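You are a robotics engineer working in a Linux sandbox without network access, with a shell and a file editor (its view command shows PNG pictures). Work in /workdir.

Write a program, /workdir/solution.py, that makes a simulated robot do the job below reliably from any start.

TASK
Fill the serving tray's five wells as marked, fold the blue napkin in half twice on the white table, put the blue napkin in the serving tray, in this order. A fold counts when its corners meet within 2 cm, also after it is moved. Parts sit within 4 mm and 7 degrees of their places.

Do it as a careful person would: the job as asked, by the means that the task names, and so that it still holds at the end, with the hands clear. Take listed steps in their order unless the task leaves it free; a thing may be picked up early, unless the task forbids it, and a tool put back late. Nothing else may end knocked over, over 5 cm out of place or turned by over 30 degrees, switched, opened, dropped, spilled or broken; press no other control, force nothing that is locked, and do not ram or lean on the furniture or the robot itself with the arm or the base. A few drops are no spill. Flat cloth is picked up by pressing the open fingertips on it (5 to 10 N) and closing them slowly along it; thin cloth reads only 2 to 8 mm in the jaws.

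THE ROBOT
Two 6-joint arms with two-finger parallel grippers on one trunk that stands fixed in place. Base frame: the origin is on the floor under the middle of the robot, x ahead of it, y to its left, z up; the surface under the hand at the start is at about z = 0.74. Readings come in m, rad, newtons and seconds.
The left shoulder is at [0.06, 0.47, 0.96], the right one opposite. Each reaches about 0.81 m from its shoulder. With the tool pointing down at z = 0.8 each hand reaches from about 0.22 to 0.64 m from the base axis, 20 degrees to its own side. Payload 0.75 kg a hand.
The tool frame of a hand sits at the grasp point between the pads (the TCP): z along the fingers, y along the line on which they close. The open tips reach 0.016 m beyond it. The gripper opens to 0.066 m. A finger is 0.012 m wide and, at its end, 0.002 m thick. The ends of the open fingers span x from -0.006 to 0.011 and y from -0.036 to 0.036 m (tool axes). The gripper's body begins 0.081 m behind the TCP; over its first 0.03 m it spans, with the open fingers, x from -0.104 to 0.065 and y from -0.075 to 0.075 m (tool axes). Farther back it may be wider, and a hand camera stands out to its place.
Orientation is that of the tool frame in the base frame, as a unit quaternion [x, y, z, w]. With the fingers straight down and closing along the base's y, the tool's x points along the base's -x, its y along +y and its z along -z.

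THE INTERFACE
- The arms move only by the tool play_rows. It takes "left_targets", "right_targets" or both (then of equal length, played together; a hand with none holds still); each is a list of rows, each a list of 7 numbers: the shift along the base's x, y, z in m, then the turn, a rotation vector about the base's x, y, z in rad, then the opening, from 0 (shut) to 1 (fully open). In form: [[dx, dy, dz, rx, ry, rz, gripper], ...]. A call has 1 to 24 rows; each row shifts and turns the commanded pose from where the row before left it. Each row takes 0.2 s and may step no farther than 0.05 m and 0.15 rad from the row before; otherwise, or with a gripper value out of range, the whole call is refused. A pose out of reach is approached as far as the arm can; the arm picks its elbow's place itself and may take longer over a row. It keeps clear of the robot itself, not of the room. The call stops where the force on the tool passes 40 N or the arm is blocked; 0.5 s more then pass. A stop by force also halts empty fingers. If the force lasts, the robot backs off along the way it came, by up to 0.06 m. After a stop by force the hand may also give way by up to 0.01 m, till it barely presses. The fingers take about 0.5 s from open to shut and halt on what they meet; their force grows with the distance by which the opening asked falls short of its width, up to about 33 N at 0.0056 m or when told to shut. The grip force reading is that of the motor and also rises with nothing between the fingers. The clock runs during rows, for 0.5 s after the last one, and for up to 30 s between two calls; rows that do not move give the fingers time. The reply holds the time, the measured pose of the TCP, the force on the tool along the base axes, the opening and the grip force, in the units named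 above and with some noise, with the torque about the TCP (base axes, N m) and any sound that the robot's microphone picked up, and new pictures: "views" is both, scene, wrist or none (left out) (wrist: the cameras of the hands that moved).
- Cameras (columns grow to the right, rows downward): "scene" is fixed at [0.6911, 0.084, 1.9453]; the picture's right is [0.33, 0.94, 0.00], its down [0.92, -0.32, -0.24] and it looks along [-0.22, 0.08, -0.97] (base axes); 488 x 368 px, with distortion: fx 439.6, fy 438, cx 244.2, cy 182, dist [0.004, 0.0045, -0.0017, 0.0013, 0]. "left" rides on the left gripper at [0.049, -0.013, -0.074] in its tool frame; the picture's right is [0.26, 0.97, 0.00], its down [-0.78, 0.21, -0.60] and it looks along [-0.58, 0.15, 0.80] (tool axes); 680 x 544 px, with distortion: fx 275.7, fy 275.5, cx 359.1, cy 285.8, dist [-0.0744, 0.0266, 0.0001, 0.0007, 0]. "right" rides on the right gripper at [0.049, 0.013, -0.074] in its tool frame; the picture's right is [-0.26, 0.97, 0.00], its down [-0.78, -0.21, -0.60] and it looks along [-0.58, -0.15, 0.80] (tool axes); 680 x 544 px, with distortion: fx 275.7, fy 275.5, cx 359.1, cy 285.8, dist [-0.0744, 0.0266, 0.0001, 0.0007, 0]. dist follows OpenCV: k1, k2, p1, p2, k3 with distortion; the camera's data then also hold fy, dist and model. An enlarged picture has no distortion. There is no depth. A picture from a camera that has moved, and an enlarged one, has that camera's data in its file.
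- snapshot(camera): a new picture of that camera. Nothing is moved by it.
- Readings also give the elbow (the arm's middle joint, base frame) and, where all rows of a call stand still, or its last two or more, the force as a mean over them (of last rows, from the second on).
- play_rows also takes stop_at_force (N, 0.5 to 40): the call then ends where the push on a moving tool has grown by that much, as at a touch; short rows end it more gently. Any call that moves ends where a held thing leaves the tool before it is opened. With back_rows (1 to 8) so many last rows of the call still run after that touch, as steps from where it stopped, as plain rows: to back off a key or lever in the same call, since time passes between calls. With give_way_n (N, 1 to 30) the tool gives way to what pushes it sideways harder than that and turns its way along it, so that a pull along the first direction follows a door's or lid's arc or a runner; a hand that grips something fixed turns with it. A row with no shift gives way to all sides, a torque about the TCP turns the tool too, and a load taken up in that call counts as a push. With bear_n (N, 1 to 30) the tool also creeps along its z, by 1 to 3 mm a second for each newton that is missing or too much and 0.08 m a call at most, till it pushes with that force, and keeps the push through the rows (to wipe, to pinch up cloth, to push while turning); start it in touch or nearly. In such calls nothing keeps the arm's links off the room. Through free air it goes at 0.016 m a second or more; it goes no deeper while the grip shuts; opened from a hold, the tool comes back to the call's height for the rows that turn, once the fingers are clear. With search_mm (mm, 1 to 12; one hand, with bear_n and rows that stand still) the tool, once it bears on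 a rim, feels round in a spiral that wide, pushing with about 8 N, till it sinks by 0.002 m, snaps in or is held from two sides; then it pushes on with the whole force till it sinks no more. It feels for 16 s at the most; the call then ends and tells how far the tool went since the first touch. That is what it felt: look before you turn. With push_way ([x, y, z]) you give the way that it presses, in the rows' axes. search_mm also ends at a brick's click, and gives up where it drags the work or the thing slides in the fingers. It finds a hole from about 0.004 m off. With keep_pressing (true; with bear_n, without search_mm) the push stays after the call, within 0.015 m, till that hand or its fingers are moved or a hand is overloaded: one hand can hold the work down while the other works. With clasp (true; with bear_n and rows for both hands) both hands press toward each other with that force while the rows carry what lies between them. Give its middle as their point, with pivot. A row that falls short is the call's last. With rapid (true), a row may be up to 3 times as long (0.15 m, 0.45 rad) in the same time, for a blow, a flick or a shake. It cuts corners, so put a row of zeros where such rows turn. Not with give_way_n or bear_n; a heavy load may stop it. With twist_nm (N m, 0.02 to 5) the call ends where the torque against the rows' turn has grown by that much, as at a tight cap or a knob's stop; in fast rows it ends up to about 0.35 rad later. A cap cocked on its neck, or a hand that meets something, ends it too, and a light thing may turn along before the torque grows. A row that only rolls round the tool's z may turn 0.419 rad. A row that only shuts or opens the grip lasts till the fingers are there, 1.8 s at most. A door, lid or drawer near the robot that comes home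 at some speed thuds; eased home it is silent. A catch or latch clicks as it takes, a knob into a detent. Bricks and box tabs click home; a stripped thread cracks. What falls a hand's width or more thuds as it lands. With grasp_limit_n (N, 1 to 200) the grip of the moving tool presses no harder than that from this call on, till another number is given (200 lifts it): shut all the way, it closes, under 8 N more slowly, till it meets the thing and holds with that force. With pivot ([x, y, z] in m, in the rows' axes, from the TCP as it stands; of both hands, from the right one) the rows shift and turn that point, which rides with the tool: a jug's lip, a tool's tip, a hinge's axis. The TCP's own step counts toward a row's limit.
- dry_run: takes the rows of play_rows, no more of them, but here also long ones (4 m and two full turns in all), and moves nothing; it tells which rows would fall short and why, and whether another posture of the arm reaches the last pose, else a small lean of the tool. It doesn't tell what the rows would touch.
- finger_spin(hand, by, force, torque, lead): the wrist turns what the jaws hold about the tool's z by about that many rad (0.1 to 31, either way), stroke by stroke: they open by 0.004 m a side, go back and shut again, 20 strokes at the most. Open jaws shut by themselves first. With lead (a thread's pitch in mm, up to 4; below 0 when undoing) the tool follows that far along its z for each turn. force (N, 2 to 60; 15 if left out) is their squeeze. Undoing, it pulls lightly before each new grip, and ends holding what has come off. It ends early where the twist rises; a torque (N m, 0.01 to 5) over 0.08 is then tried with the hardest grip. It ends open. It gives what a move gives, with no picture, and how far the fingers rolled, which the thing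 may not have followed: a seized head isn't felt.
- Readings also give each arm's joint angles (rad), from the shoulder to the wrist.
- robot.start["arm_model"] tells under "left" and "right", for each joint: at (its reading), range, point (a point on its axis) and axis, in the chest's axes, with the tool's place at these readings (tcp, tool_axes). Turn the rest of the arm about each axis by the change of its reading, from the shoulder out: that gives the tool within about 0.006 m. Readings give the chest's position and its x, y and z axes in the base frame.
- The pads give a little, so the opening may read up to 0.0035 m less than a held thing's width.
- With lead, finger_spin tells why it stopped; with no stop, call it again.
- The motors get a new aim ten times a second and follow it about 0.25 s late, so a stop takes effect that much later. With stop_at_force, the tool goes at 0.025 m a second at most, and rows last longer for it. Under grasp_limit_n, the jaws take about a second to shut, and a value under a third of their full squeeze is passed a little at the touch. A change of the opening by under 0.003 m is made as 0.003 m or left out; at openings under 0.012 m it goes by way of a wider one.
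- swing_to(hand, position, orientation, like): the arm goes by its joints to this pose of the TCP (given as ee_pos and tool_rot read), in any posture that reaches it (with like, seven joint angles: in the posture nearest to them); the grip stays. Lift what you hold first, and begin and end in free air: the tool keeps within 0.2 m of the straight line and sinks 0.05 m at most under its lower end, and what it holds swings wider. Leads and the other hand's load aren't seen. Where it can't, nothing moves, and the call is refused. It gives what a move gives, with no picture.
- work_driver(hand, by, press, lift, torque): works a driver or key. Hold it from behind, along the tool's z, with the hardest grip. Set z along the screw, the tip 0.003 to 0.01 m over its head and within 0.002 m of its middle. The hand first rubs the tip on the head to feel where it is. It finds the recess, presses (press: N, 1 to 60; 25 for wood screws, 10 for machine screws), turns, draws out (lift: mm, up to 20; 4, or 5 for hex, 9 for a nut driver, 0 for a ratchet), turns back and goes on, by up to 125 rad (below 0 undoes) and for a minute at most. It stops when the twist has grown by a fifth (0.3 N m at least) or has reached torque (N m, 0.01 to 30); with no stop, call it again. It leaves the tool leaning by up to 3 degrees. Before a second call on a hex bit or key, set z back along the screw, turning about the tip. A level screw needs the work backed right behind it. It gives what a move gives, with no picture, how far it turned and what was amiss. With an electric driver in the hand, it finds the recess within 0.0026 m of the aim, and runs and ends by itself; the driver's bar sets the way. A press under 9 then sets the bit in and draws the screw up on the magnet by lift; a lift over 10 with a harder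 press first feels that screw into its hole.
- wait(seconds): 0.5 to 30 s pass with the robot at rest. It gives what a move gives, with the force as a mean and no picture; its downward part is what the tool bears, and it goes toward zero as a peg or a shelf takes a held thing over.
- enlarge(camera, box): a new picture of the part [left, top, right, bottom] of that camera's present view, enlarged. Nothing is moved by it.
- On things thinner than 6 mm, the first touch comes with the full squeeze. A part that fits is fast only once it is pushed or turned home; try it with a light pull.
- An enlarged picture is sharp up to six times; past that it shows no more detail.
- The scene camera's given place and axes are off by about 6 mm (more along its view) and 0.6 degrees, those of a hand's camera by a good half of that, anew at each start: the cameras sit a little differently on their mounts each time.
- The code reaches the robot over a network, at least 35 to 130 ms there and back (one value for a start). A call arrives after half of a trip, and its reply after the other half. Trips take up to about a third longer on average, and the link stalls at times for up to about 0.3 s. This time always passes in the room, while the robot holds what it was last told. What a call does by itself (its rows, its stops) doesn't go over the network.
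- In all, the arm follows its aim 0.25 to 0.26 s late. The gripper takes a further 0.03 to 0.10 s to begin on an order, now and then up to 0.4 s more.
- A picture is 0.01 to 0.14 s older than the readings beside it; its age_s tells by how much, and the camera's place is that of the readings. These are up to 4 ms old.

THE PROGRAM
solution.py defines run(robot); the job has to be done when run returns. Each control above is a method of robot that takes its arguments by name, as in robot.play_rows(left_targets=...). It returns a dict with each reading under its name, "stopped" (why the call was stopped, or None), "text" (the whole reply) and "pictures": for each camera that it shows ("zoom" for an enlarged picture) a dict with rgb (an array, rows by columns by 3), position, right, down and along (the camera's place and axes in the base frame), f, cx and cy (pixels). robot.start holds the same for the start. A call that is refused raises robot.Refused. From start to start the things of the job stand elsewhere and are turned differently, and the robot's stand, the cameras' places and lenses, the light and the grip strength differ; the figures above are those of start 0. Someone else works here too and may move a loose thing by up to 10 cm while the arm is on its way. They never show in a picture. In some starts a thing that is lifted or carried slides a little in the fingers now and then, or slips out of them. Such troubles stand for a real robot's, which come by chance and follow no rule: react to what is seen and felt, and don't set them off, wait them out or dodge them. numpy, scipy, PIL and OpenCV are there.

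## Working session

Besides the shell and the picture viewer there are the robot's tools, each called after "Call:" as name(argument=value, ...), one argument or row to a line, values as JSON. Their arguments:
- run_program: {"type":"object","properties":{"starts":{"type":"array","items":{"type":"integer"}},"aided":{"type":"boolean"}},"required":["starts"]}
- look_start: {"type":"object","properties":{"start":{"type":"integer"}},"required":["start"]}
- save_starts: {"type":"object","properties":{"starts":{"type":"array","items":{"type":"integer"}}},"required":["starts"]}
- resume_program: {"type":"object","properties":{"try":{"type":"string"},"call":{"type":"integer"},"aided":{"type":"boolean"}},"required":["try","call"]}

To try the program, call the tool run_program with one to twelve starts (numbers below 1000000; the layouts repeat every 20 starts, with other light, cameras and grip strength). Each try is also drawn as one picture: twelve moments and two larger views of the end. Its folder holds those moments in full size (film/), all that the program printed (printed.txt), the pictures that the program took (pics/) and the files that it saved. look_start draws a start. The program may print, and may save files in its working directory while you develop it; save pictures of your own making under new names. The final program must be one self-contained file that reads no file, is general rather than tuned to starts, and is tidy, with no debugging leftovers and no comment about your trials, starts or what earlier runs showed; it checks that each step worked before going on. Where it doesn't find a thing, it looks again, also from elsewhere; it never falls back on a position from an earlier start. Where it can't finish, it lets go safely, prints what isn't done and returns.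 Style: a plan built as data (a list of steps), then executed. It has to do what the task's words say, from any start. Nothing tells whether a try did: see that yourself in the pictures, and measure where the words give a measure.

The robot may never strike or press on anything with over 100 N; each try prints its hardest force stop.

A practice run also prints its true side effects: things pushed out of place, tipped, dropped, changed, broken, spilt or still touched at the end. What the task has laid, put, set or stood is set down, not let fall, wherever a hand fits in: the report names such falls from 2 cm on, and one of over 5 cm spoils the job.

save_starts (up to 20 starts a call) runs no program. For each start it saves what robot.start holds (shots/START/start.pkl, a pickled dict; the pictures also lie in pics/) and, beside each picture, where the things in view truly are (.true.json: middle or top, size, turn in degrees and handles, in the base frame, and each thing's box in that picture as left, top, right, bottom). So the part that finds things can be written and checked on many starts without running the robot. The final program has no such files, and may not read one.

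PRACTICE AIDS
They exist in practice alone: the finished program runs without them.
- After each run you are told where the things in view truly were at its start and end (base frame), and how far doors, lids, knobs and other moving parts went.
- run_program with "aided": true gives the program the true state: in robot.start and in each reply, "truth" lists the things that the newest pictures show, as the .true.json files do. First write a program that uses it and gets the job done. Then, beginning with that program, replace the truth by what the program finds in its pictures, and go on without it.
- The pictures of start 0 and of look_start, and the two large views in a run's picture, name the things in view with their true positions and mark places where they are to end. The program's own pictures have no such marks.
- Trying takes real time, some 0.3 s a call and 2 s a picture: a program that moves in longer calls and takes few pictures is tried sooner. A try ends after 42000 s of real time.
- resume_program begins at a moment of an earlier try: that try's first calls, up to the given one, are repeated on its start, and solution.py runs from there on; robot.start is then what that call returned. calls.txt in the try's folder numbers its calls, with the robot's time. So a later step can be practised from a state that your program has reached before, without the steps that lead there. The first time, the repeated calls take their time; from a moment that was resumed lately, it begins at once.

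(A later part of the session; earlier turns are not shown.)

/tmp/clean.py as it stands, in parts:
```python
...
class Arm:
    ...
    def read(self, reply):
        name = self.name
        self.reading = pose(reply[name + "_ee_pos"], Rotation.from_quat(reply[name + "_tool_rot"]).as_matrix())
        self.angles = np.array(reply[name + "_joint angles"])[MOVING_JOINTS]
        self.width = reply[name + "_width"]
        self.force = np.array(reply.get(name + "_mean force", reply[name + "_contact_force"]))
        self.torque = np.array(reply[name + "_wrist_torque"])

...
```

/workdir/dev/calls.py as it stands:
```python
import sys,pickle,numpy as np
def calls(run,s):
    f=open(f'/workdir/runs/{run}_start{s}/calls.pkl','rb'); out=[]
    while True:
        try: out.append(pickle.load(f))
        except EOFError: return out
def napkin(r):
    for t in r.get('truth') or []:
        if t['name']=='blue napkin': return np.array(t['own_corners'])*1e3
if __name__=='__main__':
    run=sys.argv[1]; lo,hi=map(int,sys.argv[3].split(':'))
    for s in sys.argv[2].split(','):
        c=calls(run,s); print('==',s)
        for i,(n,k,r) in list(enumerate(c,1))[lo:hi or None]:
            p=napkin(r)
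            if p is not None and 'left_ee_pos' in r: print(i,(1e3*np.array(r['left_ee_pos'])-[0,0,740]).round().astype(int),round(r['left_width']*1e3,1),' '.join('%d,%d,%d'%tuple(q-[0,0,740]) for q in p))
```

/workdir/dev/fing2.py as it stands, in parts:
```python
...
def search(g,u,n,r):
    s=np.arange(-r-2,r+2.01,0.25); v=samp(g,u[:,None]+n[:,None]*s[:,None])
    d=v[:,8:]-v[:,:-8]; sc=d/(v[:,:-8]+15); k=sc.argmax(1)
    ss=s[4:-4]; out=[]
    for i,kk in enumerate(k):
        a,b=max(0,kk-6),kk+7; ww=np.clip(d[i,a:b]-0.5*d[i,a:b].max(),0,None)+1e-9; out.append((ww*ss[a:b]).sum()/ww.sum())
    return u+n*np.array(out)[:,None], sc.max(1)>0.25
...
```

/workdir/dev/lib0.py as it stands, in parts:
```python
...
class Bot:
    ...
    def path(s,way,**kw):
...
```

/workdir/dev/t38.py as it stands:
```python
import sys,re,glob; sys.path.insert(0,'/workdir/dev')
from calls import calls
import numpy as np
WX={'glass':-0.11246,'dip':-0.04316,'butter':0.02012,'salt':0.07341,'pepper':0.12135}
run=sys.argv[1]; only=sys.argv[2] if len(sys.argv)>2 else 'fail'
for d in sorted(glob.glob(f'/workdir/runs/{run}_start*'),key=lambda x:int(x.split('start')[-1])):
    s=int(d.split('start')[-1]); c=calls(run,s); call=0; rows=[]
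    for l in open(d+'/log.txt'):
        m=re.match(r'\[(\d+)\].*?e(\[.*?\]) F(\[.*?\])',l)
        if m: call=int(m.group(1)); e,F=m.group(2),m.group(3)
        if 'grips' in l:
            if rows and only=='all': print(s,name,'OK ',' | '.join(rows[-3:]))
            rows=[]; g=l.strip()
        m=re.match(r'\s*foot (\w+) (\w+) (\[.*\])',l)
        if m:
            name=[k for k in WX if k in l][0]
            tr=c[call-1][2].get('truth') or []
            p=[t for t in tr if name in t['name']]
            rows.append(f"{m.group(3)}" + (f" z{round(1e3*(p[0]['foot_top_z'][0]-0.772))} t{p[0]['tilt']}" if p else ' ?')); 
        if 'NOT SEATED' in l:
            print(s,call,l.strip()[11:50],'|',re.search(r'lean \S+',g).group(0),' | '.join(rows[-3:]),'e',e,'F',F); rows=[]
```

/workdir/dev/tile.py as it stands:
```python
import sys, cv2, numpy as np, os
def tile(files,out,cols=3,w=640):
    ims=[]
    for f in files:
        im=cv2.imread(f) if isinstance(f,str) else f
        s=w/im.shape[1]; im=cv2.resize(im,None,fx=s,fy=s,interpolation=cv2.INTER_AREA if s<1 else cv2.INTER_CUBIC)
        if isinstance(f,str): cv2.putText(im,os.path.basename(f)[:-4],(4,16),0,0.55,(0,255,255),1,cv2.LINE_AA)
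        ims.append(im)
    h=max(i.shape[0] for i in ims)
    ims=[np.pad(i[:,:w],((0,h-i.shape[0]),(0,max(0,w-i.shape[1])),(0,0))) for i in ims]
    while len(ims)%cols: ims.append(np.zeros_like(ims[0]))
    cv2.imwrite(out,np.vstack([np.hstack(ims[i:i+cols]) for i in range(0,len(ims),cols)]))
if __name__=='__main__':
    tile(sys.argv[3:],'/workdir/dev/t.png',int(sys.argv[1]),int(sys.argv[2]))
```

```bash
cd /workdir && sed -n 150,175p runs/039_start43/log.txt | cut -c1-190; python3 dev/t38.py 039; python3 - <<'E'
import sys; sys.path.insert(0,'/workdir/dev')
from calls import calls
c=calls('039',43)
for i in range(48,60):
    for t in c[i][2].get('truth',[]):
        if 'pepper' in t['name']: print(i+1,{k:t[k] for k in t if k not in('box','name')}); break
E
python3 dev/pic2.py 3 560 039:43:left:51,53,54,55,73,74
```

```text
STEP stand the pepper shaker in its well 47
    grips pepper shaker 4.7 lean 43.0 -1.0 [119.5  61.7] room 12 5
[48] t=97.8 (166) | l [546.5 366.7 837.9] e[-0.6 -0.7  0.6] F[0. 0. 4.] w49.5 
    bearings left 128 0.91 0.4 [-0.2  0.3  0.   1.2 -0.3  0.3] [-0.1  0.1  0. ]
    sighted pepper shaker 0.88 [-1.5 -0.7] [ 1.5  0.6 47.5]
[49] t=99.0 (167) | l [545.3 366.7 822.7] e[-0.2  0.3  0.4] F[ 2. -0.  2.] w49.5 
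    bearings left 95 0.9 0.3 [-0.2 -0.4 -0.1  0.5 -0.2 -0.4] [-0.1 -0.2 -0.1]
    sighted pepper shaker 0.6 [-0.8 -0.8] [ 0.8  0.5 32.4]
    sighted pepper shaker 0.61 [ 0.7 -0.1] [-0.7 -0.2 32.4]
[50] t=100.4 (168) | l [545.  367.2 789.1] e[-2.1  1.1 -1.7] F[-2.  1.  3.] w49.5 
[51] t=102.2 (171) | l [545.4 365.4 788.8] e[ 0.3 -1.8 -0.3] F[ 0. -1.  1.] w26.0 
    bearings left 15 0.88 0.3 [-0.2  0.3  0.1  0.3  0.4  0.1] [-0.1  0.1  0. ]
    bearings left 15 0.88 0.2 [-0.4  0.8  0.   0.1  0.3 -0.2] [-0.3  0.8 -0. ]
    sighted pepper shaker 0.68 [-1.7  1. ] [ 1.2 -2.1 -1.4]
[52] t=105.5 (176) | l [712.1 269.1 831.7] e[-0.3  0.5 -1.2] F[-2.  1.  3.] w26.0 
    bearings left 31 0.74 1.2 [ 1.4 -0.1  0.4  0.  -1.   2.8] [ 0.6 -0.1  0.4]
    in hand 0.63 0.74 [1.3 0.5 0.  0.  0.  0. ]
    foot pepper shaker [ 1.3  0.6 17.3]
[53] t=106.7 (178) | l [710.6 268.7 823.7] e[-1.3  0.1 -2.2] F[-3.  2.  1.] w26.0 
    bearings left 40 0.75 0.7 [ 0.7  0.   0.   0.  -1.3  1.7] [0.3 0.  0.2]
    in hand 0.61 0.77 [0.9 0.9 0.  0.  0.  0. ]
    NOT SEATED the pepper shaker or the tray has moved
[54] t=107.9 (180) | l [712.8 267.4 852.1] e[ 2.  -1.7 -1.5] F[-0.  0. -5.] w26.0 
    bearings left 23 0.82 0.7 [ 0.9  0.3 -0.2  0.4 -0.5 -0.3] [ 0.4  0.1 -0.1]
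    bearings left 22 0.79 0.4 [ 1.1  0.4 -0.3  0.2 -0.3 -0.8] [ 1.   0.4 -0.2]
[56] t=112.1 (185) | l [240.7 556.6 997.9] e[ 0.8 -3.4 -1.9] F[5. 2. 1.] w25.3 | r [ 238.6 -500.3  999.4] e[-1.4 -0.3 -0.6] F[ 4. -2.  1.] w66.0 
40 11 the butter pot or the tray has moved | lean 28.0  e [-0.5  1.3 -1.6] F [ 2. -1.  4.]
40 61 the dip pot or the tray has moved | lean 0.0 [ 3.4 -0.5 17. ] z13 t12 | [ 1.2 -0.7 15.9] z12 t11 e [ 0.4 -0.6  0.7] F [-7.  5.  1.]
40 87 the dip pot or the tray has moved | lean 0.0  e [1.  1.8 1.9] F [-0.  1.  2.]
40 104 the salt shaker or the tray has moved | lean 0.0  e [2.9 1.3 3.8] F [ 2. -0.  3.]
41 62 the pepper shaker or the tray has moved | lean 16.0  e [ 0.6 -1.   0.6] F [ 3. -1.  3.]
41 80 the pepper shaker or the tray has moved | lean 43.0 [-0.2  3.  18.5] z17 t8 e [-0.2  0.4 -1.9] F [-1.  0.  1.]
41 139 the juice glass or the tray has moved | lean 16.0 [ 9.  -0.7  9.9] z-2 t4 | [4.4 0.3 9.6] z-3 t7 | [2.7 0.4 8.7] z-4 t7 e [-14.7   2.6 -33. ] F [-4. -0. -0.]
43 53 the pepper shaker or the tray has moved | lean 43.0 [ 1.3  0.6 17.3] z17 t2 e [-1.3  0.1 -2.2] F [-3.  2.  1.]
43 73 the pepper shaker or the tray has moved | lean 38.0  e [-2.3 -5.3  2.3] F [ 2. -1.  3.]
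43 95 the pepper shaker or the tray has moved | lean 43.0 [ 2.4  1.1 17.5] z17 t5 | [-0.6  0.3  9.7] z9 t5 e [-1.3  0.5 -1.7] F [-10.   5.   3.]
43 115 the pepper shaker or the tray has moved | lean 38.0  e [ 2.3 -0.1  2.7] F [ 2. -0.  2.]
43 136 the pepper shaker or the tray has moved | lean 43.0 [ 2.7  2.1 19. ] z19 t2 e [0.2 0.3 2.1] F [-0.  0.  2.]
43 157 the pepper shaker or the tray has moved | lean 38.0  e [ 2.2 -2.7  2.3] F [ 3. -1.  3.]
43 181 the pepper shaker or the tray has moved | lean 33.0 [ 0.4 -0.2  9.6] z10 t1 | [ 0.8 -0.6  8.7] z8 t1 | [-0.4  0.9  2.4] z2 t1 e [ 0.3 -0.6  3.4] F [-3.  0.  0.]
46 72 the dip pot is caught on the rim | lean 16.0 [ 0.  -0.9 -1.9] z-7 t11 | [-0.1  0.7  3.1] z-2 t11 | [ 0.7 -0.5 -1.6] z-7 t11 e [ 0.6 -0.3  3.2] F [-3. -0.  2.]
46 103 the pepper shaker or the tray has moved | lean 16.0  e [3.3 0.3 7.5] F [ 2. -0.  3.]
49 69 the juice glass or the tray has moved | lean 0.0  e [1.2 1.  0.6] F [ 1. -0.  2.]
50 38 the dip pot is caught on the rim | lean 33.0 [-1.   1.   2.6] z1 t4 | [ 1.9 -1.4  3. ] z1 t4 | [ 2.7 -0.2 -0.1] z-2 t3 e [ 2.2 -0.2  5. ] F [-0. -0.  1.]
50 81 the salt shaker is caught on the rim | lean 33.0 [-1.4 -0.2  3.1] z2 t5 | [-0.  -0.4  3.1] z1 t6 | [ 1.5 -0.1 -1.6] z-3 t6 e [ 1.5 -0.   3.3] F [-3. -0.  2.]
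58 29 the butter pot or the tray has moved | lean 0.0  e [-0.  -2.4 -1.6] F [-6. -1. -1.]
59 35 the salt shaker or the tray has moved | lean 0.0  e [0.6 1.6 1.4] F [ 2. -1.  3.]
59 52 the salt shaker or the tray has moved | lean 0.0  e [3.7 3.1 2.5] F [ 2. -1.  3.]
49 {'centre': [0.546, 0.38, 0.773], 'size': [0.027, 0.027, 0.055], 'yaw': -77.0, 'tilt': 0, 'foot_top_z': [0.746, 0.801]}
50 {'centre': [0.546, 0.38, 0.773], 'size': [0.027, 0.027, 0.055], 'yaw': -77.0, 'tilt': 0, 'foot_top_z': [0.746, 0.801]}
51 {'centre': [0.545, 0.381, 0.774], 'size': [0.027, 0.027, 0.055], 'yaw': -76.0, 'tilt': 2, 'foot_top_z': [0.746, 0.802]}
52 {'centre': [0.711, 0.283, 0.817], 'size': [0.027, 0.027, 0.055], 'yaw': -77.0, 'tilt': 2, 'foot_top_z': [0.789, 0.845]}
53 {'centre': [0.709, 0.282, 0.808], 'size': [0.027, 0.027, 0.055], 'yaw': -77.0, 'tilt': 2, 'foot_top_z': [0.78, 0.837]}
54 {'centre': [0.711, 0.281, 0.837], 'size': [0.027, 0.027, 0.055], 'yaw': -77.0, 'tilt': 2, 'foot_top_z': [0.809, 0.865]}
55 {'centre': [0.71, 0.281, 0.837], 'size': [0.027, 0.027, 0.055], 'yaw': -78.0, 'tilt': 4, 'foot_top_z': [0.808, 0.866]}
56 {'centre': [0.232, 0.569, 0.988], 'size': [0.027, 0.027, 0.055], 'yaw': -73.0, 'tilt': 41, 'foot_top_z': [0.958, 1.018]}
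57 {'centre': [0.232, 0.569, 0.988], 'size': [0.027, 0.027, 0.055], 'yaw': -73.0, 'tilt': 41, 'foot_top_z': [0.958, 1.018]}
58 {'centre': [0.232, 0.569, 0.988], 'size': [0.027, 0.027, 0.055], 'yaw': -73.0, 'tilt': 41, 'foot_top_z': [0.957, 1.018]}
59 {'centre': [0.543, 0.382, 0.82], 'size': [0.027, 0.027, 0.055], 'yaw': -81.0, 'tilt': 9, 'foot_top_z': [0.79, 0.849]}
60 {'centre': [0.543, 0.38, 0.783], 'size': [0.027, 0.027, 0.055], 'yaw': -81.0, 'tilt': 8, 'foot_top_z': [0.754, 0.812]}
```

View /workdir/dev/t.png

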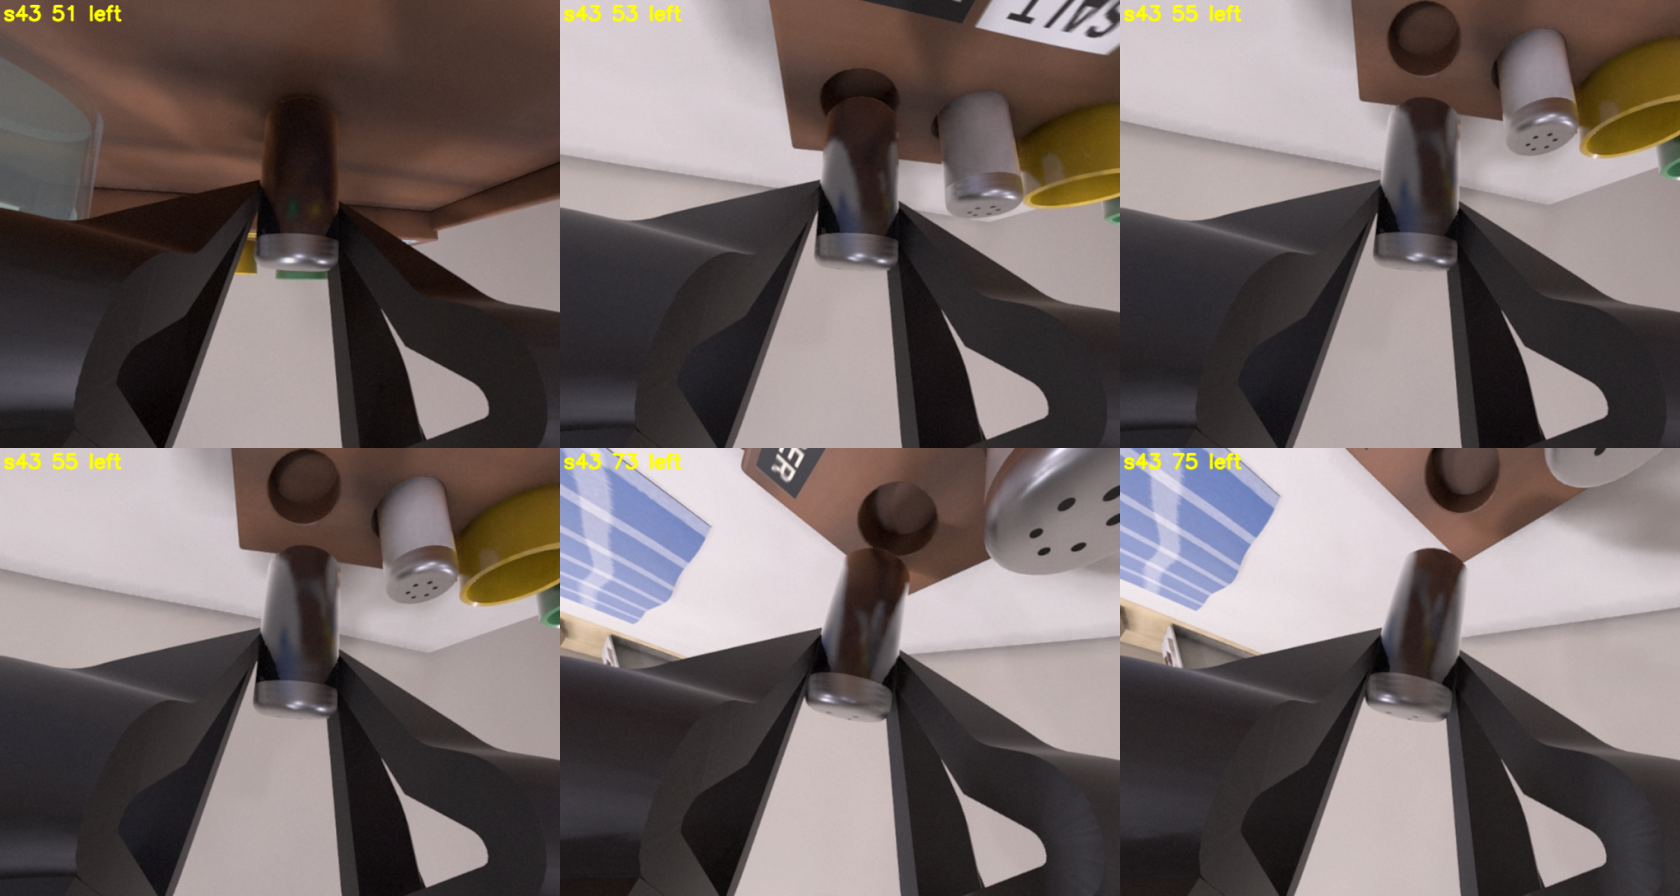

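```bash
cd /workdir && awk '/STEP stand the juice/,/STEP fold the napkin in half /' runs/039_start41/log.txt | cut -c1-170 | grep -v "bearings\|seated?" | head -90; python3 - <<'E'
import sys; sys.path.insert(0,'/workdir/dev')
from calls import calls
c=calls('039',41)
for i in range(122,150):
    for t in c[i][2].get('truth',[]):
        if 'glass' in t['name']: print(i+1,{k:t[k] for k in t if k not in('box','name','size')}); break
E
```

```text
STEP stand the juice glass in its well 106
    grips juice glass 2.18 lean 16.0 1.0 [109.5 134.3] room 50 15
[107] t=195.7 (295) | l [493.6 307.6 863.4] e[ 1.8 -0.5  2.1] F[ 3. -1.  3.] w66.1 
    sighted juice glass 0.78 [ 1.1 -0.1] [ 0.9 -1.1 48.5]
[108] t=196.9 (297) | l [492.  308.8 847.1] e[-0.8  0.4  0.7] F[-0. -0.  3.] w66.1 
    sighted juice glass 0.79 [ 0.  -0.1] [-1.   0.3 30.9]
    sighted juice glass 0.5 [0.5 0. ] [-1.5  0.1 30.9]
[109] t=198.4 (298) | l [491.4 309.8 816.3] e[-1.9  1.1 -0.1] F[-4.  0.  3.] w66.1 
[110] t=200.0 (300) | l [491.9 309.8 816.3] e[0.5 0.  0. ] F[-4.  1.  2.] w53.2 
    sighted juice glass 0.64 [-0.7 -0.5] [-0.7  2.  -0.5]
[111] t=203.5 (304) | l [655.5 487.5 863.3] e[1.7 1.  3.5] F[3. 0. 1.] w53.2 
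    in hand 0.67 0.68 [ -0.4   0.3   0.1 -18.2 -25.4   1.7]
    foot juice glass [ 0.6  2.3 20.8]
[112] t=205.1 (307) | l [652.3 486.2 847.7] e[-3.1 -0.2 -5.2] F[-15.  -1.  -1.] w53.2 
    in hand 0.68 0.69 [ -0.4   0.3   0.1 -18.1 -25.3   2.5]
    foot juice glass [-4.3 -0.7  6. ]
[113] t=206.5 (309) | l [654.9 486.2 847.9] e[-0.8 -0.3  0.1] F[-12.  -2.   0.] w53.2 
    in hand 0.69 0.7 [ -0.4   0.3   0.1 -18.1 -25.4   2.3]
    foot juice glass [-1.3 -0.2  5.7]
[114] t=207.9 (311) | l [658.7 487.  845.1] e[ 2.9  0.6 -0.7] F[-1. -1. -0.] w53.2 
    in hand 0.64 0.62 [  2.4  -1.7   1.2  83.2 116.9  -9.2]
    foot juice glass [3.4 0.8 3.2]
[115] t=209.2 (314) | l [654.1 485.4 844.6] e[-2.  -0.9 -0.3] F[-11.  -1.  -1.] w53.2 
    in hand 0.68 0.71 [ -0.4   0.3   0.1 -15.2 -21.3   2.2]
    foot juice glass [-2.6 -1.4  2.8]
[116] t=210.4 (316) | l [656.6 488.  844.7] e[0.5 1.7 0.9] F[-10.  -0.   0.] w53.2 
    in hand 0.63 0.65 [-0.1  0.1  0.   0.7  1.  -0.1]
    foot juice glass [0.6 2.3 3. ]
[117] t=211.9 (318) | l [657.5 486.2 838.6] e[ 1.  -0.1  1.8] F[-4. -1.  1.] w53.2 
    in hand 0.64 0.66 [ 0.   0.   0.  16.6 23.4 -2.1]
    foot juice glass [ 1.5 -0.  -3.3]
[118] t=213.5 (320) | l [657.6 486.2 836.4] e[ 0.9 -0.2  7.5] F[-16.  -2.   8.] w53.2 
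[119] t=215.3 (322) | l [656.4 484.8 829.7] e[-1.2 -1.4 -6.7] F[-10.  -2.   2.] w64.4 
[120] t=216.7 (324) | l [658.7 485.4 878.4] e[ 1.1 -0.7 -3. ] F[-1. -1. -4.] w64.4 
[121] t=221.3 (328) | l [ 242.5  559.8 1002.8] e[ 2.4 -0.2  2.9] F[5. 1. 2.] w64.4 | r [ 239.2 -499.8  999.3] e[-0.8  0.2 -0.7] F[ 1. -0.  2.] w66.1 
    tray fit 280 0.66 [-3.7  0.   0.3  0.   0.   0.5]
    spotted juice glass 0.43 [644.3 487.8 852. ]
[124] t=225.2 (333) | l [521.3 420.1 908.3] e[1.1 1.2 3.4] F[-10.   2.  -1.] w64.4 
[125] t=228.2 (336) | l [511.4 359.3 906.7] e[ 1.7 -0.3  1.7] F[-6.  2.  1.] w64.4 
    shakers []
    grips juice glass 1.9 lean 16.0 -1.0 [-32.1 -31.3] room 28 14
[126] t=231.5 (339) | l [648.5 487.5 891.7] e[2.  0.5 3.1] F[-12.  -1.  -0.] w64.4 
    sighted juice glass 0.43 [-1.6  1.4] [ 4.1  0.7 48. ]
[127] t=232.7 (340) | l [644.9 487.6 874.3] e[ 0.1 -0.2  0.6] F[-13.  -1.   0.] w64.4 
    sighted juice glass 0.34 [-1.6 -0.9] [ 2.   0.5 30. ]
    sighted juice glass 0.5 [-3.8 -3.4] [ 4.1  3.  30. ]
[128] t=234.2 (341) | l [642.3 486.  845.2] e[1.4 1.8 1.6] F[-10.  -0.   1.] w64.4 
[129] t=235.5 (343) | l [643.3 485.1 845.2] e[ 1.  -0.9  0. ] F[-1. -0.  1.] w55.2 
    sighted juice glass 0.46 [-2.8 -4.4] [5.1 5.2 1.2]
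[130] t=236.9 (346) | l [663.5 487.3 861.6] e[-1.3  0.8 -1.3] F[-15.  -1.  -1.] w55.2 
    in hand 0.49 0.5 [  0.2  -0.1  -0.4  -6.5 -14.9   0.7]
    foot juice glass [-1.4  1.  17.8]
[131] t=238.3 (349) | l [665.5 487.7 857.8] e[0.6 0.8 2. ] F[-15.   0.   1.] w55.2 
    in hand 0.5 0.49 [-4.4  1.9  3.2 11.9 27.5 -1.3]
    foot juice glass [ 1.4  0.7 12.2]
[132] t=239.7 (351) | l [668.7 486.5 856.8] e[ 3.8 -0.6  6. ] F[-12.  -1.   2.] w55.2 
    in hand 0.46 0.51 [ 0.1 -0.1  0.4 22.1 51.6 -2.6]
    foot juice glass [ 5.1 -0.8 11.9]
[133] t=241.3 (355) | l [668.8 486.6 856.6] e[ 3.7 -0.5  7.9] F[-12.  -2.   6.] w55.2 
    in hand 0.44 0.5 [ 0.4 -0.2 -0.5  7.9 18.3 -0.9]
    foot juice glass [ 4.8 -0.7 12. ]
[134] t=242.9 (358) | l [669.5 486.2 856.5] e[ 3.9 -0.7  8.8] F[-10.  -1.  10.] w55.2 
    in hand 0.45 0.51 [ 0.   0.   0.1 22.4 51.5 -2.4]
    foot juice glass [ 5.6 -0.7 11.8]
[135] t=244.5 (361) | l [669.9 487.3 856.4] e[4.1 0.4 9.7] F[-4. -2. 14.] w54.9 
    in hand 0.46 0.5 [ 0.3 -0.1  0.3 19.  43.5 -1.9]
    foot juice glass [ 6.1  0.6 11.3]
[136] t=246.6 (365) | l [672.8 486.1 854.7] e[ 6.6 -0.8 15. ] F[-6. -0. 20.] w54.9 
    in hand 0.46 0.47 [  0.1  -0.1   1.6  44.6 101.8  -4.5]
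    foot juice glass [ 9.  -0.7  9.9]
[137] t=248.2 (367) | l [669.6 486.8 854.2] e[3.5 0.3 3.6] F[ 5. -0. 20.] w54.9 
    in hand 0.42 0.5 [ 1.  -0.4  1.9 18.7 42.3 -1.9]
    foot juice glass [4.4 0.3 9.6]
[138] t=249.5 (370) | l [668.1 486.9 853.6] e[1.6 0.5 4.9] F[ 4.  0. 20.] w54.9 
    in hand 0.45 0.5 [-1.8  0.8  5.9 42.4 95.9 -4.6]
    foot juice glass [2.7 0.4 8.7]
[139] t=251.2 (373) | l [651.8 489.  814.7] e[-14.7   2.6 -33. ] F[-4. -0. -0.] w0.0 stopped in row 3 (left hand): the held thing left the tool; the commanded pose is now
    NOT SEATED the juice glass or the tray has moved
[140] t=252.2 (374) | l [658.8 489.4 856.9] e[ 7.   0.5 12.3] F[-1. -1. -5.] w0.0 
[141] t=253.8 (376) | l [658.8 489.5 858.8] e[ 7.   0.6 14.2] F[-3. -0. -5.] w65.8 
[142] t=255.2 (377) | l [665.3 490.6 918.9] e[ 6.5  1.1 15.3] F[-3. -0. -5.] w65.8 
[143] t=258.4 (379) | l [ 246.5  557.  1014.5] e[ 6.5 -3.  14.7] F[5. 1. 3.] w65.8 | r [ 240.4 -500.3 1001.7] e[ 0.4 -0.3  1.7] F[ 1. -0. -2.] w66.1 
    tray fit 286 0.67 [-3.7  0.1  0.1  0.   0.  -1.4]
    spotted juice glass 0.22 [559.8 264.2 826. ]
    spotted juice glass 0.53 [678.5 479.5 852. ]
[146] t=263.7 (387) | l [524.  418.5 919.6] e[ 4.  -0.3 14.7] F[-11.   1.  -1.] w65.8 
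[147] t=266.7 (389) | l [509.  360.5 908.3] e[-0.5  1.   3.4] F[-9.  2. -1.] w65.8 
    shakers []
    grips juice glass 2.28 lean 16.0 -1.0 [13.3 13.5] room 31 14
[148] t=270.2 (393) | l [685.9 481.1 901.6] e[ 5.   0.8 13. ] F[-16.  -0.  -2.] w65.8 
123 {'centre': [0.641, 0.492, 0.802], 'yaw': -60.0, 'tilt': 11, 'foot_top_z': [0.755, 0.848]}
124 {'centre': [0.641, 0.492, 0.802], 'yaw': -60.0, 'tilt': 11, 'foot_top_z': [0.755, 0.848]}
125 {'centre': [0.641, 0.492, 0.802], 'yaw': -60.0, 'tilt': 11, 'foot_top_z': [0.755, 0.848]}
126 {'centre': [0.641, 0.492, 0.802], 'yaw': -60.0, 'tilt': 11, 'foot_top_z': [0.755, 0.848]}
127 {'centre': [0.641, 0.492, 0.802], 'yaw': -60.0, 'tilt': 11, 'foot_top_z': [0.755, 0.848]}
128 {'centre': [0.641, 0.492, 0.802], 'yaw': -60.0, 'tilt': 11, 'foot_top_z': [0.755, 0.848]}
129 {'centre': [0.641, 0.489, 0.802], 'yaw': -60.0, 'tilt': 10, 'foot_top_z': [0.755, 0.848]}
130 {'centre': [0.662, 0.491, 0.818], 'yaw': -60.0, 'tilt': 10, 'foot_top_z': [0.772, 0.865]}
131 {'centre': [0.664, 0.491, 0.814], 'yaw': -60.0, 'tilt': 10, 'foot_top_z': [0.767, 0.86]}
132 {'centre': [0.666, 0.491, 0.813], 'yaw': -60.0, 'tilt': 8, 'foot_top_z': [0.768, 0.858]}
133 {'centre': [0.666, 0.491, 0.813], 'yaw': -60.0, 'tilt': 8, 'foot_top_z': [0.768, 0.858]}
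134 {'centre': [0.666, 0.491, 0.813], 'yaw': -60.0, 'tilt': 7, 'foot_top_z': [0.769, 0.857]}
135 {'centre': [0.666, 0.491, 0.813], 'yaw': -60.0, 'tilt': 7, 'foot_top_z': [0.769, 0.857]}
136 {'centre': [0.668, 0.49, 0.813], 'yaw': -60.0, 'tilt': 4, 'foot_top_z': [0.77, 0.855]}
137 {'centre': [0.666, 0.491, 0.813], 'yaw': -60.0, 'tilt': 7, 'foot_top_z': [0.769, 0.857]}
138 {'centre': [0.665, 0.491, 0.813], 'yaw': -60.0, 'tilt': 7, 'foot_top_z': [0.768, 0.858]}
139 {'centre': [0.675, 0.485, 0.814], 'yaw': -54.0, 'tilt': 11, 'foot_top_z': [0.767, 0.861]}
140 {'centre': [0.674, 0.485, 0.814], 'yaw': -54.0, 'tilt': 9, 'foot_top_z': [0.768, 0.859]}
141 {'centre': [0.667, 0.486, 0.812], 'yaw': -54.0, 'tilt': 0, 'foot_top_z': [0.772, 0.852]}
142 {'centre': [0.667, 0.486, 0.812], 'yaw': -54.0, 'tilt': 0, 'foot_top_z': [0.772, 0.852]}
143 {'centre': [0.667, 0.486, 0.812], 'yaw': -54.0, 'tilt': 0, 'foot_top_z': [0.772, 0.852]}
144 {'centre': [0.667, 0.486, 0.812], 'yaw': -54.0, 'tilt': 0, 'foot_top_z': [0.772, 0.852]}
145 {'centre': [0.667, 0.486, 0.812], 'yaw': -54.0, 'tilt': 0, 'foot_top_z': [0.772, 0.852]}
146 {'centre': [0.667, 0.486, 0.812], 'yaw': -54.0, 'tilt': 0, 'foot_top_z': [0.772, 0.852]}
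147 {'centre': [0.667, 0.486, 0.812], 'yaw': -54.0, 'tilt': 0, 'foot_top_z': [0.772, 0.852]}
148 {'centre': [0.667, 0.486, 0.812], 'yaw': -54.0, 'tilt': 0, 'foot_top_z': [0.772, 0.852]}
149 {'centre': [0.667, 0.486, 0.812], 'yaw': -54.0, 'tilt': 0, 'foot_top_z': [0.772, 0.852]}
150 {'centre': [0.667, 0.486, 0.812], 'yaw': -54.0, 'tilt': 0, 'foot_top_z': [0.772, 0.852]}
```

```bash
cd /workdir && python3 - <<'E'
import sys; sys.path.insert(0,'/workdir/dev')
from calls import calls
c=calls('039',47)
last=None
for i in range(len(c)):
    for t in c[i][2].get('truth',[]):
        if 'salt shaker' in t['name']:
            d={k:t[k] for k in t if k in('centre','tilt')}
            if d!=last: print(i+1,d)
            last=d; break
E
grep -n "STEP\|FINAL" runs/039_start47/log.txt; awk '/STEP check/,0' runs/039_start40/log.txt | cut -c1-170; awk '/STEP check/,0' runs/039_start47/log.txt | cut -c1-170
```

```text
1 {'centre': [0.557, 0.39, 0.773], 'tilt': 0}
35 {'centre': [0.558, 0.39, 0.774], 'tilt': 1}
36 {'centre': [0.383, 0.26, 0.818], 'tilt': 1}
37 {'centre': [0.382, 0.26, 0.81], 'tilt': 0}
38 {'centre': [0.382, 0.26, 0.805], 'tilt': 0}
39 {'centre': [0.382, 0.26, 0.802], 'tilt': 0}
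40 {'centre': [0.383, 0.261, 0.794], 'tilt': 0}
41 {'centre': [0.383, 0.26, 0.786], 'tilt': 0}
42 {'centre': [0.383, 0.259, 0.785], 'tilt': 0}
148 {'centre': [0.382, 0.269, 0.788], 'tilt': 26}
2:STEP find the tray and its parts 0
20:STEP stand the butter pot in its well 5
58:STEP stand the dip pot in its well 17
104:STEP stand the salt shaker in its well 31
142:STEP stand the pepper shaker in its well 43
189:STEP stand the juice glass in its well 58
235:STEP fold the napkin in half 72
263:STEP take the folded napkin's open corner 89
280:STEP fold the napkin in half again 100
330:STEP lay the napkin in the tray 135
361:STEP check the filled tray 151
372:FINAL seated 4 margins [88, 31] [9, 6] sides [184, 193]
STEP check the filled tray 244
[245] t=495.0 (1099) | l [ 239.7  553.7 1007.2] e[-0.4 -6.7  7.4] F[ 6. -0.  3.] w40.0 | r [ 240.  -500.2  999.9] e[-0.2 -0.8 -0. ] F[-3.  1. -3.] w43.6 
    tray fit 320 0.75 [-1.4 -0.8  0.   0.   0.   0.1]
    seated? butter pot 0.71 [-0.5 -1. ]
    seated? dip pot 0.78 [-0.1 -1.6]
    seated? salt shaker 0.8 [ 0.1 -1.4]
    seated? pepper shaker 0.36 [-1.1 -5.1]
    seated? juice glass 0.62 [-1.6 -0.8]
    spotted pepper shaker 0.38 [476.5 238.1 825.5]
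[248] t=497.5 (1102) | l [239.6 559.8 999.5] e[-0.5 -0.5 -0.4] F[ 1. -1.  4.] w40.0 | r [ 240.4 -499.5 1000.2] e[ 0.2 -0.1  0.3] F[-1. -1. -1.] w43.6 
SPREAD END 13 [[-7, -5, 7], [-1, -1, 7], [1, 1, 7], [6, -4, 8]] at [708, 253] top 0.769 0.27
FINAL seated 4 margins [22, 11] [57, 26] sides [182, 189]
TROUBLE a part has left its well
STEP check the filled tray 151
[152] t=304.4 (840) | l [ 238.6  555.  1002.9] e[-1.2 -5.1  3.1] F[6. 1. 3.] w40.4 | r [ 240.2 -500.1  999.5] e[ 0.6 -0.5 -0.1] F[-1. -1. -4.] w44.2 
    tray fit 303 0.71 [-0.2 -0.6  0.   0.   0.  12. ]
    seated? butter pot 0.65 [-0.4 -0.9]
    seated? dip pot 0.68 [ 0.8 -0.7]
    seated? salt shaker 0.44 [ 6.1 -6.8]
    seated? pepper shaker 0.65 [-0.7 -0.3]
    seated? juice glass 0.54 [-0.2  0.7]
    spotted salt shaker 0.34 [377.2 257.2 814.5]
[155] t=306.8 (843) | l [239.  559.  999.5] e[-0.8 -1.1 -0.3] F[-3. -3. -2.] w40.4 | r [ 239.4 -498.8 1000.4] e[-0.1  0.8  0.7] F[ 6. -0.  4.] w44.2 
SPREAD END 18 [[-6, -13, 8], [0, 1, 7], [0, -1, 7], [11, -9, 9]] at [497, 313] top 0.769 0.27
FINAL seated 4 margins [88, 31] [9, 6] sides [184, 193]
TROUBLE a part has left its well
```

```bash
cd /workdir && sed -n '/STEP lay the napkin/,/STEP check/p' runs/039_start47/log.txt | cut -c1-220; python3 - <<'E'
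import sys; sys.path.insert(0,'/workdir/dev')
from calls import calls
c=calls('039',41)
for i in range(110,124):
    for t in c[i][2].get('truth',[]):
        if 'glass' in t['name']: print(i+1,{k:t[k] for k in t if k not in('box','name','size')}); break
c=calls('039',40)
for t in c[-1][2].get('truth',[]):
    if 'shaker' in t['name'] or 'tray' in t['name']: print({k:t[k] for k in t if k not in('box','size')})
E
python3 dev/pic2.py 3 560 039:47:scene:146,147,148,149 039:47:left:147,148
```

```text
STEP lay the napkin in the tray 135
[136] t=272.4 (708) | l [239.2 560.  999.7] e[-0.6 -0.2 -0.2] F[ 2. -0. -3.] w45.9 | r [ 239.2 -499.7 1000.4] e[-0.3 -0.1  0.7] F[ 4. -2.  3.] w44.2 
    tray fit 311 0.73 [-1.2 -0.3  0.3  0.   0.  11.7]
    seated? butter pot 0.66 [-0.5 -0.9]
    seated? dip pot 0.68 [ 0.8 -0.7]
    seated? salt shaker 0.62 [ 1.9 -0.6]
    seated? pepper shaker 0.66 [-0.5 -0.1]
    seated? juice glass 0.54 [-0.2  0.5]
[139] t=274.7 (712) | l [ 240.   561.  1000.6] e[0.3 0.8 0.8] F[2. 4. 0.] w45.9 | r [ 239.1 -499.2  998.8] e[-0.5  0.4 -0.9] F[-2.  1. -0.] w44.2 
SPREAD before carry 11 [[-8, 5, 2], [0, -1, 1], [0, 1, 1], [3, 6, 2]] at [538, -73] top 0.767 0.27
    stack [432, -13] [188, 182] 15.357492518571496
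[142] t=279.3 (717) | l [410.4  69.7 856.3] e[-1.4 -0.1  1.2] F[-7.  9.  1.] w62.8 
    bearings left 71 0.85 2.2 [-0.2 -2.4  1.9 -2.2 -0.2  1.3] [-0.2 -1.8  0.3]
[143] t=280.5 (718) | l [413.2  64.4 782.7] e[ 0.5  0.6 -0.1] F[-8.  8.  2.] w62.8 
[144] t=283.7 (721) | l [414.7  62.3 763.5] e[  1.8  -1.6 -19.2] F[-4.  5.  6.] w63.3 
    pressed left [0.6 0.2 2.7] [ 0.1 -0.1 -0.1]
[145] t=287.0 (740) | l [427.5  26.9 760.2] e[2.  0.9 1.7] F[-7. 10.  7.] w4.2 
    closed left [2.9 1.  4.4] [-0.2 -0.5 -0.8] WIDTH 4.2
    NAPKIN closed [[548, -85, 742], [544, -86, 741], [544, -90, 741], [537, -88, 742]] 0.778 0.24 d03 d12 d01 d23 d02 d13 11 4 4 7 6 7
    room 42 [35, 49, 62, 62, 62, 62, 62, 62, 62, 70, 78, 87, 95, 104, 104, 104, 111, 111, 111, 111, 111, 111, 111, 103, 94, 86, 77, 69, 62, 62, 62, 62, 62, 59, 49, 38, 28, 18]
[146] t=290.3 (760) | l [412.3 119.6 819.3] e[-0.6 -6.4  1.4] F[  8. -10.  -3.] w2.4 
SPREAD towing 12 [[5, 5, 1], [0, 2, 1], [0, -2, 1], [-6, 1, 2]] at [514, 18] top 0.84 0.2
[147] t=293.1 (778) | l [406.2 241.9 868.8] e[-0.4 -5.1  1.4] F[ 8. -6. -2.] w2.4 
SPREAD towing 18 [[6, 10, 2], [1, 1, 1], [-1, -1, 1], [-12, 7, 3]] at [481, 149] top 0.885 0.15
[148] t=296.0 (805) | l [414.  363.7 821.5] e[-0.8 -3.9  3.6] F[ 2. -0.  2.] w2.4 
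SPREAD towing 17 [[3, 10, 35], [-1, -1, 43], [1, 1, 43], [-12, 7, 41]] at [515, 289] top 0.838 0.16
[149] t=298.6 (825) | l [425.9 465.5 777.2] e[ 1.3 -5.8  3.3] F[-7. -2.  3.] w2.4 
SPREAD towing 18 [[7, 13, 8], [-1, -1, 7], [1, 1, 7], [-11, 10, 9]] at [497, 313] top 0.803 0.24
[150] t=300.1 (836) | l [425.4 485.4 776.8] e[-1.2 -0.  -0.1] F[-7. -1.  3.] w40.4 
    NAPKIN opened [[511, 333, 748], [504, 320, 747], [505, 321, 747], [494, 330, 749]] 0.769 0.27 d03 d12 d01 d23 d02 d13 17 1 15 14 13 14
[151] t=302.2 (838) | l [424.7 484.4 857.8] e[-2.  -1.1  0.9] F[ 0.  1. -5.] w40.4 
STEP check the filled tray 151
111 {'centre': [0.646, 0.493, 0.833], 'yaw': -62.0, 'tilt': 1, 'foot_top_z': [0.793, 0.874]}
112 {'centre': [0.643, 0.49, 0.818], 'yaw': -62.0, 'tilt': 2, 'foot_top_z': [0.777, 0.86]}
113 {'centre': [0.645, 0.491, 0.818], 'yaw': -62.0, 'tilt': 2, 'foot_top_z': [0.777, 0.859]}
114 {'centre': [0.649, 0.491, 0.816], 'yaw': -62.0, 'tilt': 1, 'foot_top_z': [0.776, 0.857]}
115 {'centre': [0.644, 0.489, 0.816], 'yaw': -62.0, 'tilt': 2, 'foot_top_z': [0.774, 0.857]}
116 {'centre': [0.647, 0.493, 0.816], 'yaw': -62.0, 'tilt': 1, 'foot_top_z': [0.775, 0.857]}
117 {'centre': [0.648, 0.491, 0.81], 'yaw': -62.0, 'tilt': 1, 'foot_top_z': [0.769, 0.85]}
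118 {'centre': [0.648, 0.49, 0.808], 'yaw': -62.0, 'tilt': 2, 'foot_top_z': [0.767, 0.849]}
119 {'centre': [0.643, 0.49, 0.804], 'yaw': -60.0, 'tilt': 8, 'foot_top_z': [0.759, 0.849]}
120 {'centre': [0.641, 0.492, 0.802], 'yaw': -60.0, 'tilt': 11, 'foot_top_z': [0.755, 0.848]}
121 {'centre': [0.641, 0.492, 0.802], 'yaw': -60.0, 'tilt': 11, 'foot_top_z': [0.755, 0.848]}
122 {'centre': [0.641, 0.492, 0.802], 'yaw': -60.0, 'tilt': 11, 'foot_top_z': [0.755, 0.848]}
123 {'centre': [0.641, 0.492, 0.802], 'yaw': -60.0, 'tilt': 11, 'foot_top_z': [0.755, 0.848]}
124 {'centre': [0.641, 0.492, 0.802], 'yaw': -60.0, 'tilt': 11, 'foot_top_z': [0.755, 0.848]}
{'name': 'serving tray', 'centre': [0.569, 0.339, 0.756], 'yaw': 86.0, 'tilt': 0, 'foot_top_z': [0.74, 0.772]}
{'name': 'white salt shaker', 'centre': [0.447, 0.421, 0.785], 'yaw': 99.0, 'tilt': 0, 'foot_top_z': [0.758, 0.813]}
{'name': 'black pepper shaker', 'centre': [0.45, 0.468, 0.785], 'yaw': 99.0, 'tilt': 0, 'foot_top_z': [0.758, 0.813]}
{'name': 'serving tray', 'top': [0.611, 0.336, 0.746], 'yaw': 86.0}
```

View /workdir/dev/t.png

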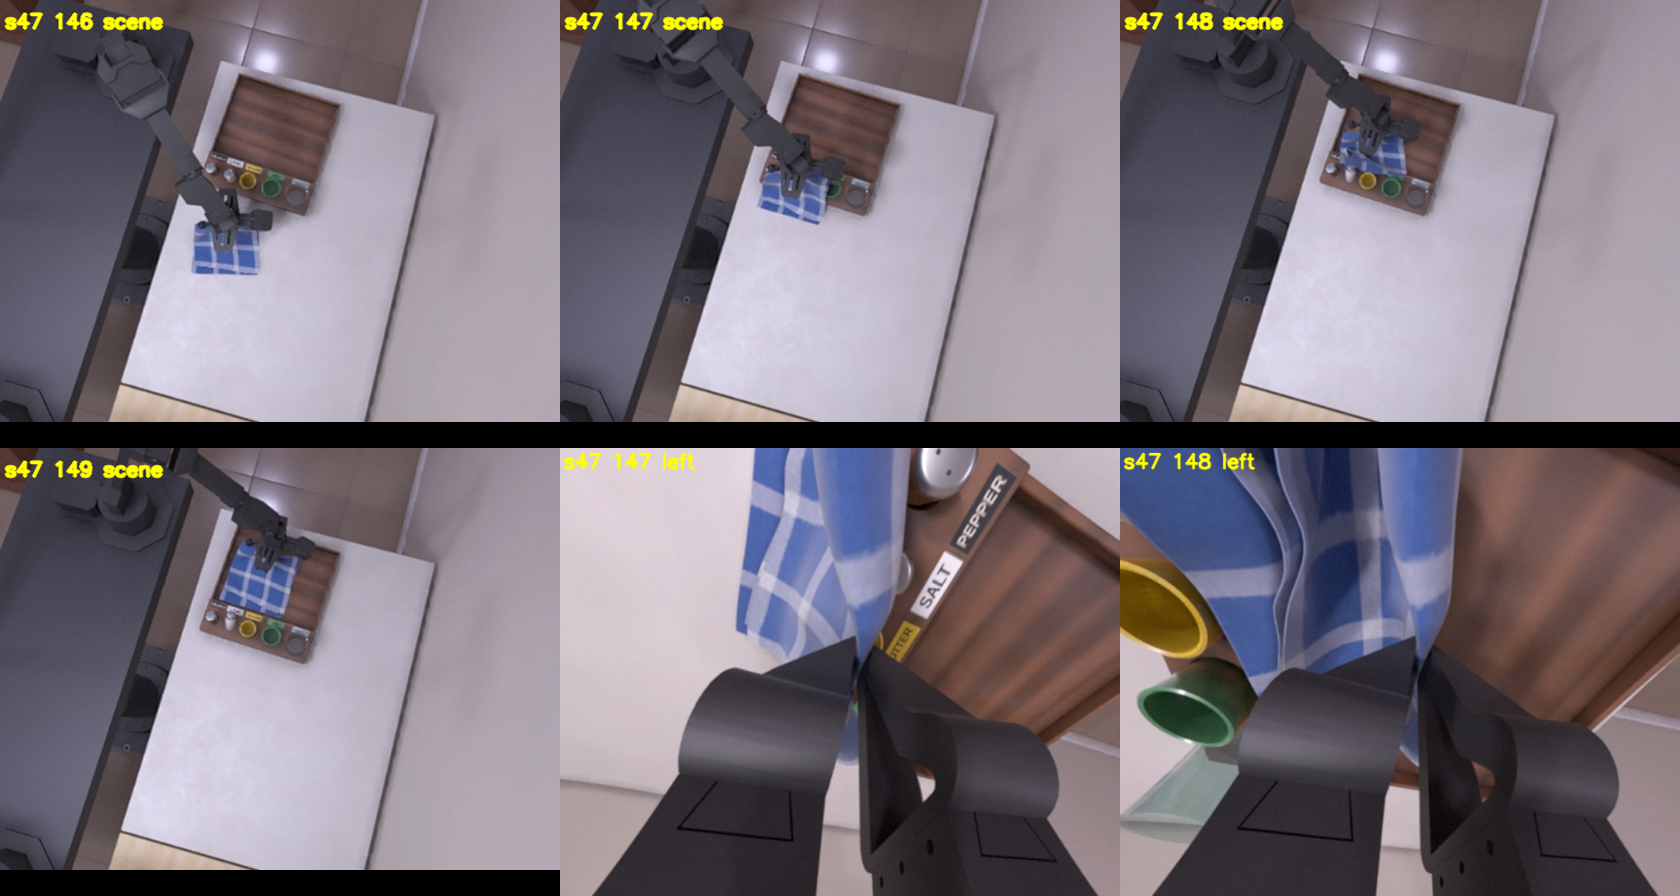

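```bash
cd /workdir && cat > dev/t44.py <<'E'
"""final ease shortfall before each release, with truth"""
import sys,re,glob; sys.path.insert(0,'/workdir/dev')
from calls import calls
import numpy as np
for run in sys.argv[1:]:
  for d in sorted(glob.glob(f'/workdir/runs/{run}_start*'),key=lambda x:int(x.split('start')[-1])):
    s=int(d.split('start')[-1]); L=open(d+'/log.txt').read().split('\n'); out=[]
    for i,l in enumerate(L):
        m=re.match(r'\s*foot (\w+) (\w+) \[(.*)\]',l)
        if m and L[i+1].startswith('[') and L[i+2].startswith('['):
            g=lambda l:(np.array(re.search(r'\| l \[(.*?)\]',l).group(1).split(),float),np.array(re.search(r' e\[(.*?)\]',l).group(1).split(),float))
            p1,e1=g(L[i+1]); p2,e2=g(L[i+2])
            out.append(f"{m.group(1)[:3]} {-13+e1[2]:.0f} ({np.hypot(*e1[:2]):.0f}) sp{np.linalg.norm(p2-p1):.0f}")
    print(run,s,' | '.join(out))
E
python3 dev/t44.py 039; cat dev/t40.py | head -30; cat dev/ck.py | head -20
```

```text
039 40 but -12 (1) sp1 | dip -10 (3) sp2 | sal -13 (0) sp1 | pep -12 (0) sp0 | jui -13 (0) sp2
039 41 but -13 (0) sp1 | dip -13 (0) sp2 | sal -12 (0) sp1 | pep -13 (2) sp1 | jui -6 (1) sp7
039 43 but -13 (2) sp1 | dip -11 (6) sp10 | dip -11 (1) sp3 | sal -14 (1) sp3 | jui -6 (2) sp3 | jui -15 (4) sp2 | jui -13 (1) sp0
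039 44 but -12 (0) sp6 | dip -12 (1) sp1 | sal -13 (1) sp1 | pep -10 (1) sp2 | jui -14 (1) sp0
039 46 but -12 (0) sp1 | dip -5 (2) sp9 | dip -9 (0) sp3 | sal -12 (1) sp1 | pep -11 (1) sp6 | jui -13 (1) sp2
039 47 but -12 (0) sp1 | dip -13 (1) sp1 | sal -13 (0) sp0 | pep -13 (0) sp1 | jui -14 (1) sp1
039 49 but -13 (1) sp2 | dip -11 (1) sp1 | sal -11 (1) sp4 | pep -14 (1) sp1 | jui -14 (1) sp1
039 50 but -12 (1) sp1 | dip -14 (1) sp3 | dip -13 (1) sp0 | sal -13 (2) sp5 | sal -13 (1) sp0 | pep -13 (1) sp1 | jui -12 (1) sp1
039 54 but -13 (1) sp0 | dip -11 (1) sp1 | sal -12 (1) sp2 | pep -12 (1) sp0 | jui -13 (1) sp1
039 57 but -10 (3) sp3 | but -12 (0) sp1 | dip -13 (1) sp0 | sal -13 (1) sp2 | pep -12 (1) sp0 | jui -12 (1) sp0
039 58 but -8 (4) sp5 | dip -12 (1) sp0 | sal -12 (1) sp1 | pep -14 (0) sp1 | jui -13 (1) sp0
039 59 but -13 (0) sp1 | dip -13 (0) sp0 | sal -13 (1) sp0 | pep -13 (0) sp0 | jui -13 (1) sp1
"""Slides of held parts: the part's centre in the reading's tool frame over each hold."""
import sys,re,glob; sys.path.insert(0,'/workdir/dev')
from calls import calls
import numpy as np
from scipy.spatial.transform import Rotation as R
np.set_printoptions(precision=1,suppress=True)
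n=0
for run in sys.argv[1].split(','):
  for d in sorted(glob.glob(f'/workdir/runs/{run}_start*'),key=lambda x:int(x.split('start')[-1])):
    s=int(d.split('start')[-1]); c=calls(run,s); hold=[]; 
    for i,(name,k,r) in enumerate(c,1):
        if 'left_width' not in r: continue
        held=r['left_width']>0.02 and r['left_grasp_force']>8
        if held:
            p=np.array(r['left_ee_pos']); A=R.from_quat(r['left_tool_rot']).as_matrix()
            ts=[t for t in r.get('truth') or [] if any(w in t['name'] for w in ('glass','pot','shaker'))]
            if ts:
                t=min(ts,key=lambda t:np.linalg.norm(t['centre']-p)); 
                if np.linalg.norm(t['centre']-p)<0.06: hold.append((i,t['name'],1e3*(t['centre']-p)@A,t['tilt'],r['left_width']*1e3,r['left_grasp_force'],t['foot_top_z'][0]))
        elif hold:
            n+=1
            if len(hold)>1 and (hold[1][3]>3 or np.linalg.norm((hold[1][2]-hold[0][2])[[0,2]])>4.5): print(run,s,hold[0][1],' | '.join(f'{h[0]} {h[2]} t{h[3]} w{h[4]:.1f}' for h in hold[:3]))
            hold=[]
        if r.get('stopped') and 'left the tool' in r['stopped']: print(run,s,i,'LEFT',[ (t['name'],t['centre'],t['tilt'],t['yaw']) for t in r.get('truth') or [] if t.get('tilt',0)>5])
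print(n)
class Keeper(pickle.Pickler):
    def persistent_id(s, o):
        if isinstance(o, Spy): return "robot"
        if isinstance(o, Part): return "part:" + o.name
        if isinstance(o, type) and globals().get(o.__name__) is o and o.__module__ == Part.__module__: return "class:" + o.__name__
def checkpoint(path, index, body, tray, weave):
    body.overview._blurred = {}
    with open(path, "wb") as f: Keeper(f).dump((index, body, tray, weave, SEEN[0], CALLS[0], dict(TRUTH)))
def restore(path, spy):
    class Loader(pickle.Unpickler):
        def persistent_load(s, p):
            return spy if p == "robot" else next(x for x in PARTS if x.name == p[5:]) if p.startswith("part:") else globals()[p[6:]]
    index, body, tray, weave, SEEN[0], CALLS[0], truth = Loader(open(path, "rb")).load()
    TRUTH.update(truth)
    return index, body, tray, weave
def drive(robot, variant, skip=lambda step: False):
    """The whole plan, or a queued job (dev/jobs/START_*.json: run, call, V, do) from a checkpoint."""
    import glob, json
    s = start_number(); spy = Spy(robot); plan = make_plan(); first = 0; job = None
    V.update(json.load(open("/workdir/dev/V.json")))
```

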